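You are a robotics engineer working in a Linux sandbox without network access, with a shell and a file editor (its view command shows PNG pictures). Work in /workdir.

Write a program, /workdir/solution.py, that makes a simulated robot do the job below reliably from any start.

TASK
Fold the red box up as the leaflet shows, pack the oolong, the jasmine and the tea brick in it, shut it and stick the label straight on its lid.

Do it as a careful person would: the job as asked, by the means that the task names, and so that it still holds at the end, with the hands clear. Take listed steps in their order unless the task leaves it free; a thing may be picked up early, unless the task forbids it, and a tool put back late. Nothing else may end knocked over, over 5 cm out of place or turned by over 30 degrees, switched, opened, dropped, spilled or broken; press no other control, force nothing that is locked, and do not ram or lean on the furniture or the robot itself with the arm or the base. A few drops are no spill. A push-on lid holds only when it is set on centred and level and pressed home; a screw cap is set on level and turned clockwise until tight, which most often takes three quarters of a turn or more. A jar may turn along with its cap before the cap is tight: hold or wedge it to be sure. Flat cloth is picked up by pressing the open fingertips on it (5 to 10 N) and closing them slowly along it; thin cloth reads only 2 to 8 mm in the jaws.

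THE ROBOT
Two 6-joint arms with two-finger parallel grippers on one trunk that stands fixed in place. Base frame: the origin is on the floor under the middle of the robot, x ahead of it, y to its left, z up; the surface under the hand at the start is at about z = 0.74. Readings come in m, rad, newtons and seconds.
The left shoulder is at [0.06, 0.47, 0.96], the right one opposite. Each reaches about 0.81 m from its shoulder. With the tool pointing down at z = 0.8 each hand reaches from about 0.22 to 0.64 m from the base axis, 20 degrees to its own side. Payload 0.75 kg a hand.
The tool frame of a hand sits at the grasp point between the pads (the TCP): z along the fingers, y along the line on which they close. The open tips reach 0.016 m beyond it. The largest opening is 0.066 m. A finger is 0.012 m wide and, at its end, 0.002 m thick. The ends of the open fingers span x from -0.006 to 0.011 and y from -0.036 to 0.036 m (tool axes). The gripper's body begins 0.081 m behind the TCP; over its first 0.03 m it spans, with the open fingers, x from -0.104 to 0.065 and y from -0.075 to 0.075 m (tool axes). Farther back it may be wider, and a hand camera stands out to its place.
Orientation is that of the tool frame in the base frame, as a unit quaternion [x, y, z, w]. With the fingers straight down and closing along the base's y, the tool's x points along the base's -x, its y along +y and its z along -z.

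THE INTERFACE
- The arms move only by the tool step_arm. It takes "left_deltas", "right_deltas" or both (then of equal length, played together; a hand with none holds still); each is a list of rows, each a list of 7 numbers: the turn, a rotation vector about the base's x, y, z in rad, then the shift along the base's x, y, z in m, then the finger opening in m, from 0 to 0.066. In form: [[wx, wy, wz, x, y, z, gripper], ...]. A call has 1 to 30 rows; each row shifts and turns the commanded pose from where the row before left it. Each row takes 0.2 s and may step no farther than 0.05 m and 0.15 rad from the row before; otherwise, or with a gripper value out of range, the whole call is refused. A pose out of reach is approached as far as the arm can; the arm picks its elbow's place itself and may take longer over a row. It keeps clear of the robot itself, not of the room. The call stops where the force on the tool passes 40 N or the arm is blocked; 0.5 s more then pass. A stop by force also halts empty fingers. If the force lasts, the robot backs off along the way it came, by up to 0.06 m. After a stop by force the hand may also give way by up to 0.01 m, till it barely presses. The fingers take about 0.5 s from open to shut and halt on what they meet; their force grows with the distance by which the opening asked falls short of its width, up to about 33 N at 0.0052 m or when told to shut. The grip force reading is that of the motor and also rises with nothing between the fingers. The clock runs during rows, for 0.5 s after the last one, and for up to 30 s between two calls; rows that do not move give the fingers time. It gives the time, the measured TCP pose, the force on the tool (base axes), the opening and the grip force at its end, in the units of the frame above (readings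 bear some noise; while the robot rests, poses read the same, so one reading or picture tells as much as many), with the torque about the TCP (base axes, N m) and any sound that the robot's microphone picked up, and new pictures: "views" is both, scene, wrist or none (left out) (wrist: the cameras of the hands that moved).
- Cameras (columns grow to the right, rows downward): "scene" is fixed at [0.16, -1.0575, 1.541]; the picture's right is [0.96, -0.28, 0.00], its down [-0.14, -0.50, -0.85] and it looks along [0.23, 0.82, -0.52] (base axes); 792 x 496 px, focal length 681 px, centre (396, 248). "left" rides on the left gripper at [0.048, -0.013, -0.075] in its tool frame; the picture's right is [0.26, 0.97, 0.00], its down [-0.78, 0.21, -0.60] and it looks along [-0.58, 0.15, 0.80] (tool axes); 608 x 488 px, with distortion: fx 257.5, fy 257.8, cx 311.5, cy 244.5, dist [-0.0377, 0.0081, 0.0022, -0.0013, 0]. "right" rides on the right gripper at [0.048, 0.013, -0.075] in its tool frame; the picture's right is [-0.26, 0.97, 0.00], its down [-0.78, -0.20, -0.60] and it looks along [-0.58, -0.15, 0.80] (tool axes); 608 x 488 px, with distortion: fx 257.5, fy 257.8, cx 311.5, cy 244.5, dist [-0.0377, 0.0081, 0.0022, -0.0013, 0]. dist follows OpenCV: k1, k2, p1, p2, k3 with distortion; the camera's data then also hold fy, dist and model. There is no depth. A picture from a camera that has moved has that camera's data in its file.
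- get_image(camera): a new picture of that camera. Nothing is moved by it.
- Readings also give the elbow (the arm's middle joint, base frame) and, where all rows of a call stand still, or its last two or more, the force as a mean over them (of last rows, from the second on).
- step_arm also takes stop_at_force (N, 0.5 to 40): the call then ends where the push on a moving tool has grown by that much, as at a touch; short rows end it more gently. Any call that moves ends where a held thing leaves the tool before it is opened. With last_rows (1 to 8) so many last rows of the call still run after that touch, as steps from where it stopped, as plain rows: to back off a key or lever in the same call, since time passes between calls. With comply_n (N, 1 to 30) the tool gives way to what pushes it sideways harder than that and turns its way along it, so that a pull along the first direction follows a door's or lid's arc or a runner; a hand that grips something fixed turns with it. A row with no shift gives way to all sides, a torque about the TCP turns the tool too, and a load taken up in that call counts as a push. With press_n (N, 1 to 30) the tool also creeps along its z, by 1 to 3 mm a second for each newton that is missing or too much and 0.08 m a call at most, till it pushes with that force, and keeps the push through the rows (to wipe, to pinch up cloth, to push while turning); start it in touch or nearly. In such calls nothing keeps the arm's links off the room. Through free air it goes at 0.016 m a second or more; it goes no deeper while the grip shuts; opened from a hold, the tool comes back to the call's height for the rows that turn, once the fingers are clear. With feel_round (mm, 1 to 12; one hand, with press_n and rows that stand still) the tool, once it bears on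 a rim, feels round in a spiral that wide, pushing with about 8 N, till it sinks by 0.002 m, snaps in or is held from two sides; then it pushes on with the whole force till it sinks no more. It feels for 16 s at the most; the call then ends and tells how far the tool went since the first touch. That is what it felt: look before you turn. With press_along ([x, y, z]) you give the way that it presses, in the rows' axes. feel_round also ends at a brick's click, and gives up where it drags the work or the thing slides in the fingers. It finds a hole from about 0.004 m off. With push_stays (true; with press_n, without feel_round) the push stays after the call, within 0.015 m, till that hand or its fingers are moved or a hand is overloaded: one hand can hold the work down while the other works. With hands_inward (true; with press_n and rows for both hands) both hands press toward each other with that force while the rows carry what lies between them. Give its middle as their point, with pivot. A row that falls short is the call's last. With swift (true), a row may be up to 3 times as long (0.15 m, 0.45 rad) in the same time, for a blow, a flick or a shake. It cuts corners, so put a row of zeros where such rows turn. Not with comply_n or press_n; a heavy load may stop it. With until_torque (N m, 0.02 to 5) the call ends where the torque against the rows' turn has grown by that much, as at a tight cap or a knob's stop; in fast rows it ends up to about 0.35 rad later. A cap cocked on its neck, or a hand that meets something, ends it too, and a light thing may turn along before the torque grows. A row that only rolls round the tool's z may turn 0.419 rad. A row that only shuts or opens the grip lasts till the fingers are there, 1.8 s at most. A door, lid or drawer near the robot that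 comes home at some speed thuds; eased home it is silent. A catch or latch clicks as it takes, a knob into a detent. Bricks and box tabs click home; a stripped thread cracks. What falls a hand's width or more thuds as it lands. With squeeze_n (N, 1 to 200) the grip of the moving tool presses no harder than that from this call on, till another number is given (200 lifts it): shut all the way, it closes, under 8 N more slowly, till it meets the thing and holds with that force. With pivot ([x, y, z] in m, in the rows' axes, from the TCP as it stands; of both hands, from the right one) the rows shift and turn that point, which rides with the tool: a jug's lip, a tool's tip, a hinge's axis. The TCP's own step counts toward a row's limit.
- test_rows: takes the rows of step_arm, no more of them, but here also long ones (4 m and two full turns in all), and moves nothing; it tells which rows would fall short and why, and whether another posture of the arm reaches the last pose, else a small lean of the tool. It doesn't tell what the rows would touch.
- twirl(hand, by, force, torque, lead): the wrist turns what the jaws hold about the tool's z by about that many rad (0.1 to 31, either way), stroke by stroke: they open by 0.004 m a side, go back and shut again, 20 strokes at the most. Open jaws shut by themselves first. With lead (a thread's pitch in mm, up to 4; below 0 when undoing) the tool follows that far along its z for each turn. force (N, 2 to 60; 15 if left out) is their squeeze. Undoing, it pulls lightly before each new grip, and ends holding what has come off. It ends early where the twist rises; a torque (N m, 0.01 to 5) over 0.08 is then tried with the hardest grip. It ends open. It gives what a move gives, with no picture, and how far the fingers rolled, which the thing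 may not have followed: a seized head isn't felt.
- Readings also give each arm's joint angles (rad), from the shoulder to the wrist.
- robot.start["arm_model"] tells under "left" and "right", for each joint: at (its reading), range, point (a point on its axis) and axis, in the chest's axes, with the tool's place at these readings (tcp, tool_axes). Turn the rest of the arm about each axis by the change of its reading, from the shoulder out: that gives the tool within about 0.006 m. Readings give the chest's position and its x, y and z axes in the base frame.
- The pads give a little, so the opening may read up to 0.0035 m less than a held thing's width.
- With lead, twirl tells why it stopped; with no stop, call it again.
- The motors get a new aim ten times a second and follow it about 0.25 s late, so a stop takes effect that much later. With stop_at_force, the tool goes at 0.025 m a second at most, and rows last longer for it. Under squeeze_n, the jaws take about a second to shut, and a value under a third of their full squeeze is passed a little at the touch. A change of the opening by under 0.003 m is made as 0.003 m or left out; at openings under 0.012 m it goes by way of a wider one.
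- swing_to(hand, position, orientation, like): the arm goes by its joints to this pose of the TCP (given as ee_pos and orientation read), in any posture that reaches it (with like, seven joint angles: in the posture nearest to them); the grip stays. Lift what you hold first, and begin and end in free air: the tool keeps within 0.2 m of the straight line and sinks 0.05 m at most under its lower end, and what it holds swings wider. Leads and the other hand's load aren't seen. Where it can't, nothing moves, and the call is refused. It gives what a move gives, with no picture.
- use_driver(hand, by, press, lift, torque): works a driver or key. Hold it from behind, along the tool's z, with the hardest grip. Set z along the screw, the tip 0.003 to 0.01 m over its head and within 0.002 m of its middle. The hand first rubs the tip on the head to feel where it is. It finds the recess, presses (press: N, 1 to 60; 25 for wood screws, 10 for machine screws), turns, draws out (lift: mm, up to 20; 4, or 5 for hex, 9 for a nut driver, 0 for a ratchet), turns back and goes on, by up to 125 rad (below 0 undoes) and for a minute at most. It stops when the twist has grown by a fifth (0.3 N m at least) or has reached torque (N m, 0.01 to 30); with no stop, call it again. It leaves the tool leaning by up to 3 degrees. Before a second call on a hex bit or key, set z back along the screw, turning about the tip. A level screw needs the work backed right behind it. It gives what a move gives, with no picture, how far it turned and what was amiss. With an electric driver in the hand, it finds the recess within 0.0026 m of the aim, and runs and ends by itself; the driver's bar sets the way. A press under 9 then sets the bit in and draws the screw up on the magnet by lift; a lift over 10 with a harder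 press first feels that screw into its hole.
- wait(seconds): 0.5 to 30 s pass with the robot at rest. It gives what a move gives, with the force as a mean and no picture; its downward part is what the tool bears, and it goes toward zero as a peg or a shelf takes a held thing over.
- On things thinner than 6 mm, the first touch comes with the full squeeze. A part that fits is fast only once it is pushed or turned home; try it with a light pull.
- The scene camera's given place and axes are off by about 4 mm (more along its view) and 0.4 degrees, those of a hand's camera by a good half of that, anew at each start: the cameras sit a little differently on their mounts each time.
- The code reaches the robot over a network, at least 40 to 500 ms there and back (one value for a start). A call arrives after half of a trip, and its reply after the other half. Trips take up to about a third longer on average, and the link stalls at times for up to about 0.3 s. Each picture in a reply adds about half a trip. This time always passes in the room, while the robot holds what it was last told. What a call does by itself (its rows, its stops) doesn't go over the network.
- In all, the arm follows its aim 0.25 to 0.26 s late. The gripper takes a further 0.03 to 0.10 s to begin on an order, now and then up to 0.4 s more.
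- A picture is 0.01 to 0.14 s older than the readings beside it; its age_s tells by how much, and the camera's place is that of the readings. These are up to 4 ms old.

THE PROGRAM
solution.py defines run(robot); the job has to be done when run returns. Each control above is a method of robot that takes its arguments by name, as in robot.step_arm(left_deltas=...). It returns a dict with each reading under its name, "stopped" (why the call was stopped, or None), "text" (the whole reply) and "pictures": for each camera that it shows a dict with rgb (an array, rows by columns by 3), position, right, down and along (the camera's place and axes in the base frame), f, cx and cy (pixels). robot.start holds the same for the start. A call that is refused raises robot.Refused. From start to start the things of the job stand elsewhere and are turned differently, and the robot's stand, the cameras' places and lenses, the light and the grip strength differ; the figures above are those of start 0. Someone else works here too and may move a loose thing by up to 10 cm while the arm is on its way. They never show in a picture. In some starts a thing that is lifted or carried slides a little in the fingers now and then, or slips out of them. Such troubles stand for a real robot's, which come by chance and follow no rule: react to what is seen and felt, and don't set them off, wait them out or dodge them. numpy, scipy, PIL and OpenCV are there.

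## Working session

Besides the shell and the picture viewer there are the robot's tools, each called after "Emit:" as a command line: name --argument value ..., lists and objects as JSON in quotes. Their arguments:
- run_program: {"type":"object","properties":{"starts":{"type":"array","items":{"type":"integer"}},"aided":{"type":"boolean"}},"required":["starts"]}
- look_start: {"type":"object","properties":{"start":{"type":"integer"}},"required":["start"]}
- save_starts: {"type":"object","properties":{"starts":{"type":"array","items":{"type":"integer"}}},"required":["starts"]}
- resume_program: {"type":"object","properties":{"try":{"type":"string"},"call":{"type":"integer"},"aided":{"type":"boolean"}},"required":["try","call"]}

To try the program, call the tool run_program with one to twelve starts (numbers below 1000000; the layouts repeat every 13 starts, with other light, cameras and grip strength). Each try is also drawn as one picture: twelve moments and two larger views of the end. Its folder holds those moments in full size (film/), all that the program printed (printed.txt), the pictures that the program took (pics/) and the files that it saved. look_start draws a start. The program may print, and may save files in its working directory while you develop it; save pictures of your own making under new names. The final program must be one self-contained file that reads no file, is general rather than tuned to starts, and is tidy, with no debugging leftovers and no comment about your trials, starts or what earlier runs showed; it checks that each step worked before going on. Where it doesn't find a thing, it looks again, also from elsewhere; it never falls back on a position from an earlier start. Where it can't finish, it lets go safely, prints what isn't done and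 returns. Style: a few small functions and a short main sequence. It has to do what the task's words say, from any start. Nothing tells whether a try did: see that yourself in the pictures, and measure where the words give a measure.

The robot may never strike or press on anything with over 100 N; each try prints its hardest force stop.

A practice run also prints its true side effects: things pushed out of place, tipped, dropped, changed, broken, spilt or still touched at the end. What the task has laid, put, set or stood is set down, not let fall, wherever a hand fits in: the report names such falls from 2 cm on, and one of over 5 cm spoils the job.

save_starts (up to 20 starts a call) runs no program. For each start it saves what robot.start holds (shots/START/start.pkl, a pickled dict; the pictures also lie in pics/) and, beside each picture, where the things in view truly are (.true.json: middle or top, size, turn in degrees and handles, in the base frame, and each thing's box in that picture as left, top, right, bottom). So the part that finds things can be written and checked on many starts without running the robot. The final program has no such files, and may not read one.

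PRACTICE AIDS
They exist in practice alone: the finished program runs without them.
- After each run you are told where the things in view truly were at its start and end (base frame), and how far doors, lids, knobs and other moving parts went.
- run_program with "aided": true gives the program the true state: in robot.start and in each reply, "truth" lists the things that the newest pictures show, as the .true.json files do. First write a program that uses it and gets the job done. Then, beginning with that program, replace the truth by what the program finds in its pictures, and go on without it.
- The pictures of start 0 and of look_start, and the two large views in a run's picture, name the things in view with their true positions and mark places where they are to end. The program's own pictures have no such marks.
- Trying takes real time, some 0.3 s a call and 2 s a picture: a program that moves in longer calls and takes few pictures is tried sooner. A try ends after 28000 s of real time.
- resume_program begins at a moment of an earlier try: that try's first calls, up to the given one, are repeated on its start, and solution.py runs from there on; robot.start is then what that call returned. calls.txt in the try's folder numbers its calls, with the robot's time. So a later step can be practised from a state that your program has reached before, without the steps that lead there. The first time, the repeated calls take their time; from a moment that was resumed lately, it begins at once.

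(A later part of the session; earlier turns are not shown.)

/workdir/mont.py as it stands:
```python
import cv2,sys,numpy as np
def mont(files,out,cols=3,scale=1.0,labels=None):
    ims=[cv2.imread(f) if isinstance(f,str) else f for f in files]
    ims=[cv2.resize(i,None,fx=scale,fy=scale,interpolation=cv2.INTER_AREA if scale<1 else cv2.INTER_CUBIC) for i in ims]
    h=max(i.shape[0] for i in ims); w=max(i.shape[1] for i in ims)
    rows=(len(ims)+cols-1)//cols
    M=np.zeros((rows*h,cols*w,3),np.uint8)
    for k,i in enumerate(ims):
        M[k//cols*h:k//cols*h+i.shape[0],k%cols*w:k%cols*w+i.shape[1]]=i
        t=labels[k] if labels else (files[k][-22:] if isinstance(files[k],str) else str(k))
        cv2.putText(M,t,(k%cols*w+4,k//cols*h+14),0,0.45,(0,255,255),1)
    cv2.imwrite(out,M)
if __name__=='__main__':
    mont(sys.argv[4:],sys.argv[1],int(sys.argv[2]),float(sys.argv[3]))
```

View /workdir/v/a.png

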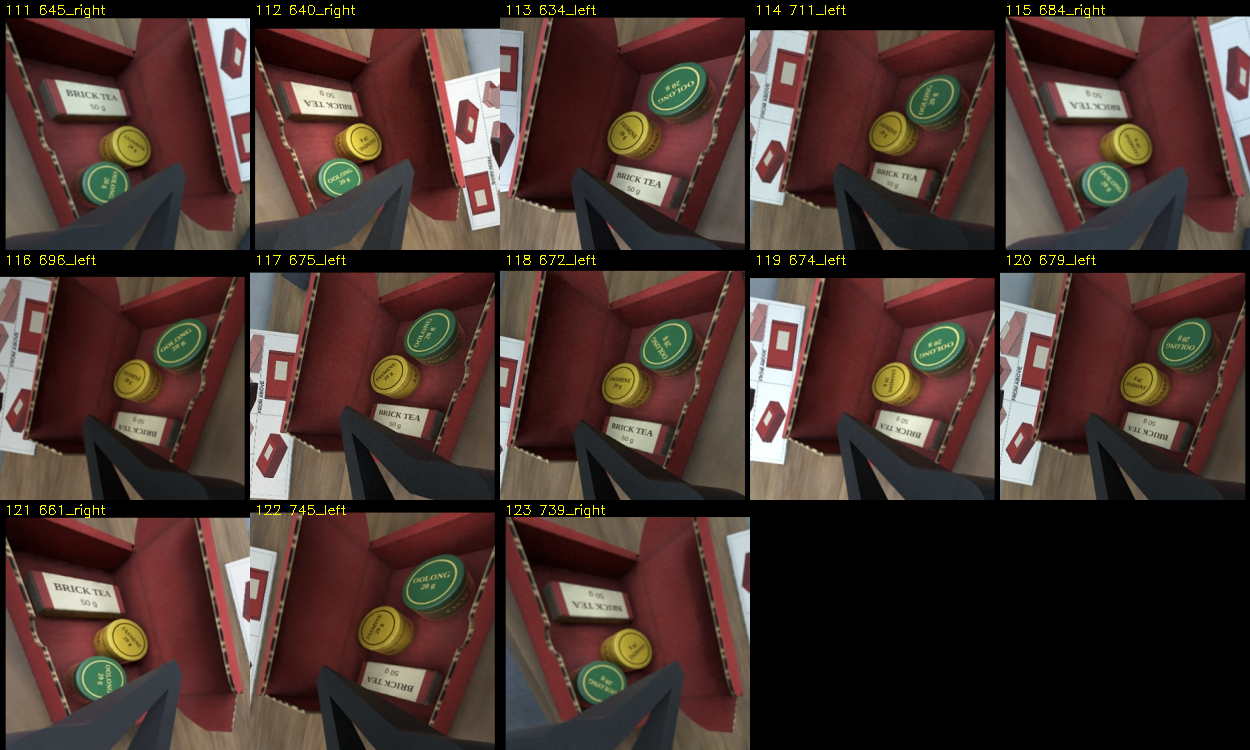

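```bash
cd /workdir; sed -n 140,700p solution.py
```

```text
# The shape of a finger, which hides part of its own camera's view.
FINGER = [_slab((17, -2, 9.5, -1, 4), (-9, -11, 14.5, 1, 15)),
          _slab((-9, -11, 14.5, 1, 15), (-45, -20, 21, 3, 34), (-66, -20, 21, 3, 36))]

# How far the arm's weight turns each joint, per m of lever, and each joint's stiffness in N m per rad.
SAG = np.array([0, 0.035, 0.04, 0.06, 0.012, 0])
STIFF = np.array([43, 265, 227, 10.4, 37.1, 10.4])


class Arm:
    """One arm: its readings, and the commands that make up for its soft joints."""

    def __init__(self, rig, name, side):
        self.rig, self.name, self.side = rig, name, side
        self.block = slice(0, 15) if side > 0 else slice(15, 30)
        self.read(rig.robot.start)
        self.cmd = fk(side, self.q + SAG * levers(side, self.q)[:, 2])
        self.dead = np.array([3, 17, 6.5, 4, 4, 4]) * 0.001
        self.bias = np.zeros(6)
        self.way = np.zeros(6)
        self.aim = self.q.copy()
        self.lead = self.q.copy()
        self.grip = OPEN
        self.push = np.zeros(3)
        self.load = 0.0
        self.adrift = False

    def read(self, r):
        """Take this arm's readings from a reply."""
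        self.q = np.delete(r[self.name + '_joint angles'], 2)
        self.width = r[self.name + '_gripper_width']
        self.force = np.array(r[self.name + '_wrist_force'])
        self.torque = np.array(r.get(self.name + '_ft_torque', [0, 0, 0]))

    def tool(self, q, x=None):
        """Place and axes of the tool at the readings q, corrected for their errors."""
        c = (self.rig.x if x is None else x)[self.block]
        p, R = fk(self.side, q + c[:6])
        return p + c[6:9], R

    def tip(self, q=None):
        """The same for the point between the fingertips."""
        p, R = self.tool(self.q if q is None else q)
        return p + R @ TIP, R

    def solve(self, p, R, near=None):
        """The readings at which the fingertips are at p with axes R, or None."""
        c = self.rig.x[self.block]
        q = ik(self.side, p - R @ TIP - c[6:9], R, self.aim if near is None else near)
        return None if q is None else q - c[:6]

    def plan(self, poses, step, turn, joint):
        """Joint aims and openings, one a row, through the given fingertip poses."""
        out = []
        q = self.aim
        grip0 = self.grip
        F0 = self.push
        for pose in poses:
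            p, R = pose[:2]
            grip = pose[2] if len(pose) > 2 and pose[2] is not None else grip0
            F = np.array(pose[3], float) if len(pose) > 3 else np.zeros(3)
            p0, R0 = self.tip(q)
            w = logm(R @ R0.T)
            end = self.solve(p, R, pose[4] if len(pose) > 4 else q)
            if end is None:
                raise Failed(f'the {self.name} hand cannot reach {np.round(p * 1000)}')
            if joint:
                n = int(np.ceil(max(np.abs(end - q)[:3].sum() * 0.5 / step, np.abs(end - q)[3:].max() / 0.15, 1)))
                fine = [self.tip(q + (end - q) * f) for f in np.linspace(0, 1, n + 1)]
                n = int(np.ceil(n
                                * max(1,
                                      max(np.linalg.norm(logm(a[1] @ b[1].T)) for a, b in zip(fine, fine[1:])) / turn)))
                qs = [q + (end - q) * (k + 1) / n for k in range(n)]
            else:
                n = (int(np.ceil(max(np.linalg.norm(p - p0) / step, np.linalg.norm(w) / turn,
                                     np.linalg.norm(F - F0) / 3, 0.001))))
                qs = []
                for k in range(n):
                    f = (k + 1) / n
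                    q = self.solve(p0 + (p - p0) * f, expm(w * f) @ R0, q)
                    if q is None:
                        raise Failed(f'the {self.name} hand cannot get to {np.round(p * 1000)}')
                    qs.append(q)
            out += [(a, grip0 + (grip - grip0) * (k + 1) / n, F0 + (F - F0) * (k + 1) / n) for k, a in enumerate(qs)]
            q = qs[-1]
            grip0 = grip
            F0 = F
        return out

    def follow(self, q, poses):
        """The joint angles along the poses from q on, or None where the wrist cannot follow them."""
        qs = [q]
        for a, b in zip(poses, poses[1:]):
            w = logm(b[1] @ a[1].T)
            n = int(max(np.linalg.norm(w) / 0.12, np.linalg.norm(b[0] - a[0]) / 0.025)) + 1
            for f in np.arange(1, n + 1) / n:
                qs.append(self.solve(a[0] + f * (b[0] - a[0]), expm(f * w) @ a[1], qs[-1]))
                if qs[-1] is None or np.abs(qs[-1] - qs[-2]).max() > 1:
                    return None
        qs = np.array(qs)
        return qs if (qs > LO).all() and (qs < HI).all() else None

    def postures(self, poses):
        """The ways, with the wrist one way up or the other, in which the arm can follow the poses."""
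        q = self.solve(*poses[0][:2])
        return ([] if q is None
                else [qs for qs in (self.follow(q, poses), self.follow(flipped(q), poses)) if qs is not None])

    def posture(self, poses):
        """Joint angles for the first pose from which the wrist can follow the rest without turning over."""
        options = self.postures(poses)
        if not options:
            raise Failed(f'the {self.name} hand cannot make the move from {np.round(poses[0][0] * 1000)}')
        return (min(options,
                    key=lambda qs: np.abs(qs[0] - self.aim).sum() + 3 * (qs[0, 4] < 0)
                    + 20 * max(0, np.abs(qs[:, [3, 5]]).max() - 2.75))[0])

    def swing(self, q):
        """By the joints to q, which also gives the arm a known command again. Returns False if that is refused."""
        J = levers(self.side, q)
        self.way = np.sign(q - self.q)
        p, R = fk(self.side, q + SAG * J[:, 2] + self.bias + self.dead * self.way)
        try:
            r = (self.rig.robot.swing_to(hand=self.name, position=p.tolist(),
                                         orientation=Rot.from_matrix(R).as_quat().tolist(),
                                         like=np.insert(q, 2, 0).tolist()))
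        except self.rig.robot.Refused:
            return False
        self.read(r)
        self.cmd, self.aim, self.lead, self.push, self.adrift = (p, R), q.copy(), q.copy(), np.zeros(3), False
        if r['stopped']:
            self.resync()
            raise Failed(f'the {self.name} hand met something on its way')
        return True

    def row(self, q, grip, F):
        """One row of step_arm, led by the joints' friction and sag."""
        J = levers(self.side, q)
        lead = q + J @ F / STIFF
        self.way = np.clip(self.way + (lead - self.lead) / 0.0015, -1, 1)
        self.aim, self.lead, self.grip, self.push = q, lead, grip, F
        p, R = fk(self.side, lead + SAG * J[:, 2] + self.bias + self.dead * self.way)
        w, d = logm(R @ self.cmd[1].T), p - self.cmd[0]
        w *= min(1, 0.149 / max(np.linalg.norm(w), 1e-09))
        d *= min(1, 0.049 / max(np.linalg.norm(d), 1e-09))
        self.cmd = self.cmd[0] + d, expm(w) @ self.cmd[1]
        return [*w, *d, float(np.clip(grip, 0, OPEN))]

    def resync(self):
        """After a stop, take the place that was reached for the command."""
        self.cmd = fk(self.side, self.q + SAG * levers(self.side, self.q)[:, 2])
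        self.aim = self.q.copy()
        self.lead = self.q.copy()
        self.push = np.zeros(3)
        self.way[:] = 0
        self.adrift = True

    def learn(self):
        """Correct the joints' friction and offset by how far a free move fell short."""
        if self.adrift:
            return
        e = self.aim - self.q
        if np.abs(e[[3, 5]]).max() > 0.025 and abs(self.q[4]) < 0.45:
            e[[3, 5]] = 0
        e = np.clip(e, -0.015, 0.015) * (np.abs(self.way) > 0.99)
        self.bias += 0.6 * e
        self.dead = np.clip(self.dead + 0.2 * e * self.way, 0.001, 0.025)

    def at(self, u, v, w):
        """A place on the box, with u toward this arm's side."""
        return self.rig.at(-self.side * u, v, w)

    def dir(self, u, v, w):
        """A direction in the same axes."""
        return self.rig.box()[0] @ unit([-self.side * u, v, w])

    def pose(self, point, back, camera, grip=None, push=(0, 0, 0)):
        """A pose on the box, from the directions in which the back of the hand and its camera lie."""
        return (self.at(*point), frame(-self.dir(*back), self.dir(*camera)), grip,
                self.dir(*push) * np.linalg.norm(push) if any(push) else np.zeros(3))

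    def error(self):
        """How far the fingertips are from their aim."""
        return self.tip()[0] - self.tip(self.aim)[0]


class Rig:
    """Both arms and what is known of the room.

    The state x, with covariance P, holds the errors of each arm and its camera (15 numbers each) and of the scene
    camera (6), then the x, y and turn of the box. ang holds its folds, things the places of the loose things, and
    fixed the points to keep clear of.
    """

    def __init__(self, robot):
        self.robot = robot
        arm = [0.02, 0.01, 0.012, 0.045, 0.025, 0.04] + [0.004] * 3 + [0.0025] * 3 + [0.003] * 3
        self.x = np.zeros(39)
        self.P = np.diag(np.array(arm * 2 + [0.006] * 3 + [0.006] * 3 + [0.02, 0.02, 0.1]) ** 2)
        self.left, self.right = Arm(self, 'left', 1), Arm(self, 'right', -1)
        self.arms = self.left, self.right
        self.ang = {}
        self.fixed = {}
        self.things = {}
        self.goal = None
        self.locked = []
        self.clicked = self.filled = self.labelled = False

    def other(self, a):
        """The other arm."""
        return self.left if a is self.right else self.right

    def call(self, rows, **options):
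        """One step_arm call; returns why it was stopped, if it was."""
        try:
            reply = self.robot.step_arm(views='none', **{arm.name + '_deltas': r for arm, r in rows.items()}, **options)
        except self.robot.Refused as refusal:
            for arm in rows:
                arm.resync()
            raise Failed(f'a move was refused: {refusal}') from refusal
        self.clicked |= 'click' in reply['text']
        for arm in self.arms:
            arm.read(reply)
        short = 'out of reach' in reply['text'] and any(np.linalg.norm(arm.error()) > 0.02 for arm in rows)
        why = 'a hand falls short of its aim' if short else reply['stopped']
        for arm in self.arms:
            if why and (arm in rows or 'force' in why):
                arm.resync()
            if abs(arm.q[3] - arm.aim[3]) > 2.4:
                arm.aim, arm.lead = flipped(arm.aim), flipped(arm.lead)
        return why

    def move(self, paths, step=0.025, turn=0.11, joint=False, free=True, hold=0, **options):
        """Take the fingertips through poses (point, axes, opening, push); free says that they touch nothing."""
        plans = {arm: arm.plan(p if isinstance(p, list) else [p], step, turn, joint) for arm, p in paths.items()}
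        done, n = 0, max(map(len, plans.values())) + hold
        while done < n:
            end = min(n, done + 30)
            why = (self.call({arm: [arm.row(*p[min(i, len(p) - 1)]) for i in range(done, end)]
                              for arm, p in plans.items()},
                             **options))
            if why and ('left the tool' not in why or any(arm.load for arm in plans)):
                raise Failed(why)
            done = done + max(1, int(re.search('row (\\d+)', why)[1])) if why else end
        if free:
            for arm in plans:
                arm.learn()
        else:
            self.loosen(0.001, 0.007)

    def dwell(self, seconds):
        """Keep still, so that a fold that is held takes its set."""
        self.robot.wait(seconds=seconds)

    def settle(self, arm, tol=0.0012, tries=3):
        """Nudge a free hand until it is within tol of its aim."""
        for _ in range(tries):
            if np.linalg.norm(arm.error()) < tol:
                break
            e = arm.aim - arm.q
            arm.way = np.where(np.abs(e) > 0.0015, np.sign(e), arm.way * 0.5)
            self.call({arm: [arm.row(arm.aim, arm.grip, arm.push)]})
            arm.learn()

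    # -------------------- seeing

    def box(self, x=None):
        """Axes and origin of the box."""
        b = (self.x if x is None else x)[36:]
        return rz(b[2]), np.array([b[0], b[1], TABLE + CARD / 2])

    def at(self, u, v, w=0.0):
        """A place on the box, with u toward this arm's side."""
        R, t = self.box()
        return t + R @ np.array([u, v, w]) / 1000 - UP * CARD / 2

    def local(self, p):
        """The u, v and w of a point."""
        R, t = self.box()
        return (p - t + UP * CARD / 2) @ R * 1000

    def camera(self, view, x):
        """The corrected place and axes of a view's camera."""
        if view.arm is None:
            return view.p0 + x[30:33], expm(x[33:36]) @ view.R0
        arm = view.arm
        c = x[arm.block]
        p0, R0 = fk(arm.side, view.q)
        p, R = arm.tool(view.q, x)
        return p + R @ ((view.p0 - p0) @ R0 + c[9:12]), R @ expm(c[12:15]) @ R0.T @ view.R0

    def look(self, arm=None, pic=None):
        """A new view from a hand's camera, or else from the scene camera."""
        name = arm.name if arm else 'scene'
        if pic is None:
            pic = self.robot.get_image(camera=name)['pictures'][name]
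        view = View(pic)
        view.arm = arm
        view.q = arm.q.copy() if arm else None
        view.p0, view.R0 = view.p, view.R
        view.p, view.R = self.camera(view, self.x)
        if arm:
            p, R = arm.tool(view.q)
            for k in (1, -1):
                for part in FINGER:
                    view.hidden |= view.hull(p + (part + [0, arm.width / 2, 0]) * [1, k, 1] @ R.T)
        shade(view, view.hull([self.at(*corner) for corner in CUBE * (78, 44, 22) + (0, 0, 28)]) * self.filled)
        view.classify(view.shades['contents'] > 127)
        return view

    def match(self, views, box, ang):
        """How much of the red in the views a box in this place and fold accounts for."""
        poses = panel_poses(ang)
        R, t = self.box(np.r_[self.x[:36], box])
        return (np.mean([(view.kind * cover(view, view.R.T @ R, (t - view.p) @ view.R, poses)).sum()
                         / max((view.kind > 0).sum(), 200)
                         for view in views]))

    def search(self, views, box, free, reach, given={}):
        """Climb to the best match; returns it with the place of the box and the free folds."""
        names = list(free)
        ang = {**self.ang, **given}
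        x = np.r_[box, [ang.get(n, 0.0) for n in names]]
        x0 = x.copy()
        spread = np.array([free[n] for n in names], float)

        def score(x):
            return (self.match(views, x[:3], {**ang, **dict(zip(names, x[3:]))})
                    - 0.002 * np.sum(((x - x0)[3:] / spread) ** 2))

        step = np.r_[reach, reach, reach / 0.12, spread]
        best = score(x)
        while step[0] > 0.0008:
            start = x
            for d in np.diag(step):
                for y in (x + d, x - d):
                    c = score(y)
                    if c > best:
                        x, best = y, c
                        break
            if x is start:
                step /= 2
            elif (c := score(2 * x - start)) > best:
                x, best = 2 * x - start, c
        return best, x[:3], dict(zip(names, x[3:]))

    def jacobian(self, fun):
        """The value of a function of the state, and its derivatives."""
        y = fun(self.x)
        return y, np.stack([(fun(self.x + d * 1e-05) - y) / 1e-05 for d in np.eye(len(self.x))], 1)

    def update(self, H, S, dy, C):
        """Kalman step for a quantity with prior covariance S that a fit has changed by dy and narrowed to C."""
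        K = self.P @ H.T @ np.linalg.inv(S)
        self.x = self.x + K @ dy
        self.P = self.P - K @ (S - C) @ K.T

    def loosen(self, shift, turn):
        """Allow for the box having been shifted and turned."""
        self.P[36:, 36:] += np.diag([shift, shift, turn]) ** 2

    def track(self, view, free={}):
        """Refine the state and the free folds by the box's outline in a view."""
        view.p, view.R = self.camera(view, self.x)
        Rb, tb = self.box()
        A0, o0 = view.R.T @ Rb, (tb - view.p) @ view.R

        def rel(x):
            (p, R), (Rb, tb) = self.camera(view, x), self.box(x)
            D = R.T @ Rb @ A0.T
            return np.r_[logm(D), (tb - p) @ R - D @ o0]

        _, H = self.jacobian(rel)
        S = H @ self.P @ H.T + np.diag([0.005] * 3 + [0.0008] * 3 if view.arm else [0.0003] * 3 + [0.0003] * 3) ** 2
        if (found := fit_box(view, A0, o0, S, self.ang, free)):
            change, spread, self.ang = found
            self.update(H, S, change, spread)
            view.p, view.R = self.camera(view, self.x)

    def fit_fingers(self, view):
        """Refine a hand camera's place by the edges of the open fingers in its view."""
        arm = view.arm
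        f = np.linspace(0.15, 0.85, 8)[:, None]
        P = []
        side = []
        for k in (1, -1):
            A, B = np.array([8.4, 32.4 * k, 16]), np.array([-1, 32.4 * k, 16])
            O = A + [0, 2.9 * k, 0]
            for p, q in ((O + [5.1, 10.7 * k, -25], O), (A, B), (B, B + [-9.2, 2.6 * k, -25])):
                P.append(p + f * (q - p))
                side.append(k)
        P = np.array(P) / 1000

        def pixels(x):
            p, R = arm.tool(view.q, x)
            c, Rc = self.camera(view, x)
            return view.pix((p + P @ R.T - c) @ Rc)

        px = pixels(self.x)
        t = px[:, -1] - px[:, 0]
        t *= (np.array(side) / np.linalg.norm(t, axis=1))[:, None]
        N = np.repeat(np.c_[-t[:, 1], t[:, 0]], len(f), 0)
        px = px.reshape(-1, 2)
        y, H = self.jacobian(lambda x: (pixels(x).reshape(-1, 2) * N).sum(1))
        S0 = H @ self.P @ H.T
        r = np.zeros(len(y))
        for reach in (22, 12, 6, 3):
            d = np.arange(-reach, reach + 0.1, 0.5)
            L = px[:, None] + N[:, None] * (r[:, None] + d)[..., None]
            b0, b1 = sample(view.bright, L - N[:, None]), sample(view.bright, L + N[:, None])
            sc = (b1 - b0) * (b0 < 90)
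            z = r + d[sc.argmax(1)]
            for c in (reach, reach / 2, reach / 4):
                noise = np.diag(np.where(sc.max(1) > 12, 1.0 + (c / 3) ** 2, 1000000.0) * (1 + ((z - r) / c) ** 2) ** 2)
                r = S0 @ np.linalg.solve(S0 + noise, z)
        K = self.P @ H.T @ np.linalg.inv(S0 + noise)
        self.x = self.x + K @ z
        self.P = self.P - K @ H @ self.P


# ------------------------------------------------------------------------------------- the blank

# The thickness of the card.
CARD = 0.0026


def _mirror(poly):
    """An outline mirrored from right to left."""
    return [(-u, v) for u, v in poly][::-1]


def _sym(half):
    """A whole outline from its right half."""
    return half + _mirror(half)


def _flip(poly):
    """An outline mirrored from back to front."""
    return [(u, -v) for u, v in poly][::-1]


_EAR = [(90, 54.5), (135, 54.5), (138.5, 58), (138.5, 85), (114, 100), (90, 101)]

# The panels on the right: parent, u of the crease, outline. fear and bear are the front and the back ear.
_SIDE = {'outer': ('base', 93.3, [(93.3, -52.7), (144.3, -52.7), (144.3, 52.7), (93.3, 52.7)]),
         'top': ('outer', 144.3, [(144.3, -49.7), (151, -49.5), (151, 49.5), (144.3, 49.7)]),
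         'inner': ('top', 151, [(151, -49.5), (201, -46.5), (201, 46.5), (151, 49.5)]), 'bear': ('back', 90, _EAR),
         'fear': ('front', 90, _flip(_EAR)),
         'wing': ('lid', 82.5,
                  [(82.5, 105), (94, 109.5), (108, 121.5), (118, 135), (126, 150), (126, 184), (82.5, 198)])}

# For each panel: parent, a point on the crease, the axis of the crease, outline.
PANELS = {'base': (None, None, None, _sym([(93.3, -51.5), (93.3, 51.5)])),
          'front': ('base', (0, -51.5), (-1, 0, 0),
                    _sym([(0, -92), (7.8, -95.2), (11, -103), (90, -103), (90, -51.5)])),
          'back': ('base', (0, 51.5), (1, 0, 0), _sym([(90, 51.5), (90, 102.1)])),
          'lid': ('back', (0, 102.1), (1, 0, 0), _sym([(82.5, 102.1), (82.5, 202)])),
          'tuck': ('lid', (0, 202), (1, 0, 0),
                   _sym([(78.5, 202), (78.5, 229.5), (76, 239), (69, 246.5), (58.5, 249.5)]))}
PANELS |= {name
           + hand: (parent + hand if parent in _SIDE else parent, (sign * u, 0), (0, -sign, 0),
                    poly if sign > 0 else _mirror(poly))
           for name, (parent, u, poly) in _SIDE.items() for sign, hand in ((1, 'R'), (-1, 'L'))}


def panel_poses(ang):
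    """Rotation and shift of each panel, in the box's axes, at the given folds."""
    T = {}
    for n, (par, piv, axis, _) in PANELS.items():
        if par is None:
            T[n] = np.eye(3), np.zeros(3)
            continue
        Rp, tp = T[par]
        a = np.radians(ang.get(n, 0.0))
        R = rx(a * axis[0]) if axis[0] else ry(a * axis[1])
        c = np.array([*piv, 0]) / 1000
        T[n] = Rp @ R, tp + Rp @ (c - R @ c)
    return T


def _samples(step=4.0):
    """Points along the panels' edges: panel number, place and direction."""
    S = []
    for k, (_, _, _, poly) in enumerate(PANELS.values()):
        P = np.array(poly, float)
        for a, b in zip(P, np.roll(P, -1, 0)):
            L = np.linalg.norm(b - a)
            if L < 3:
                continue
            m = max(1, int(L / step))
            t = (b - a) / L
            for f in (np.arange(m) + 0.5) / m:
                S.append([k, *(a + f * (b - a)) / 1000, *t])
    return np.array(S)


SAMPLES = _samples()
SK = SAMPLES[:, 0].astype(int)


def model_points(ang):
    """The edge points with their directions and their panels' normals, at the given folds."""
    T = panel_poses(ang)
    Rs = np.array([T[n][0] for n in PANELS])[SK]
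    ts = np.array([T[n][1] for n in PANELS])[SK]
    return (ts + np.einsum('nij,nj->ni', Rs[:, :, :2], SAMPLES[:, 1:3]),
            np.einsum('nij,nj->ni', Rs[:, :, :2], SAMPLES[:, 3:5]), Rs[:, :, 2])


class View:
    """A picture with its camera's place and lens."""

    def __init__(self, pic):
        self.rgb = np.asarray(pic['rgb'])
        self.p = np.array(pic['position'], float)
        U, _, Vt = np.linalg.svd(np.array([pic['right'], pic['down'], pic['along']]).T)
        self.R = U @ Vt
        self.f = np.array([pic['f'], pic.get('fy', pic['f'])])
        self.c = np.array([pic['cx'], pic['cy']]) - 0.5
        self.dist = pic.get('dist', [0] * 5)
        self.h, self.w = self.rgb.shape[:2]
        im = self.smoothed()
        r, g, b = np.moveaxis(im + 6, 2, 0)
        self.redness = np.log(r / g) - 0.35 * np.log(g / b)
        self.bright = im.max(2)
        self.lit = ((self.bright > 42) | (self.bright > 20) & (self.redness > 0.65)).astype(np.uint8)
        self.hidden = np.zeros((self.h, self.w), np.uint8)

    def smoothed(self):
        """The picture without its grain."""
        return cv2.GaussianBlur(self.rgb.astype(np.float32), (0, 0), 0.8)

    def hull(self, points):
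        """The pixels within the outline of some points."""
        mask = np.zeros((self.h, self.w), np.uint8)
        return cv2.fillConvexPoly(mask,
                                  cv2.convexHull(np.clip(self.project(points), -10000.0, 10000.0).astype(np.int32)), 1)

    def classify(self, contents):
        """Mark what is red with 1 and what is plainly not the box or in it with -1, at a quarter of the size."""
        kind = (np.where(self.redness > 0.43, 1.0, np.where((self.bright > 70) & (contents == 0), -1.0, 0.0)) * self.lit
                * (self.hidden == 0))
        self.kind = cv2.resize(kind.astype(np.float32), (self.w // 4, self.h // 4), interpolation=cv2.INTER_AREA)

    def pix(self, Q):
        """The pixels of points given in the camera's axes."""
        z = np.maximum(Q[..., 2], 0.005)
        x = Q[..., 0] / z
        y = Q[..., 1] / z
        k1, k2, p1, p2, _ = self.dist
        r = np.minimum(x * x + y * y, 4.0)
        g = 1 + k1 * r + k2 * r * r
        cx, cy = np.clip(x, -2, 2), np.clip(y, -2, 2)
        return np.stack([x * g + 2 * p1 * cx * cy + p2 * (r + 2 * cx * cx),
                         y * g + p1 * (r + 2 * cy * cy) + 2 * p2 * cx * cy],
                        -1) * self.f + self.c

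    def project(self, P):
        """The pixels of points given in the base frame."""
```

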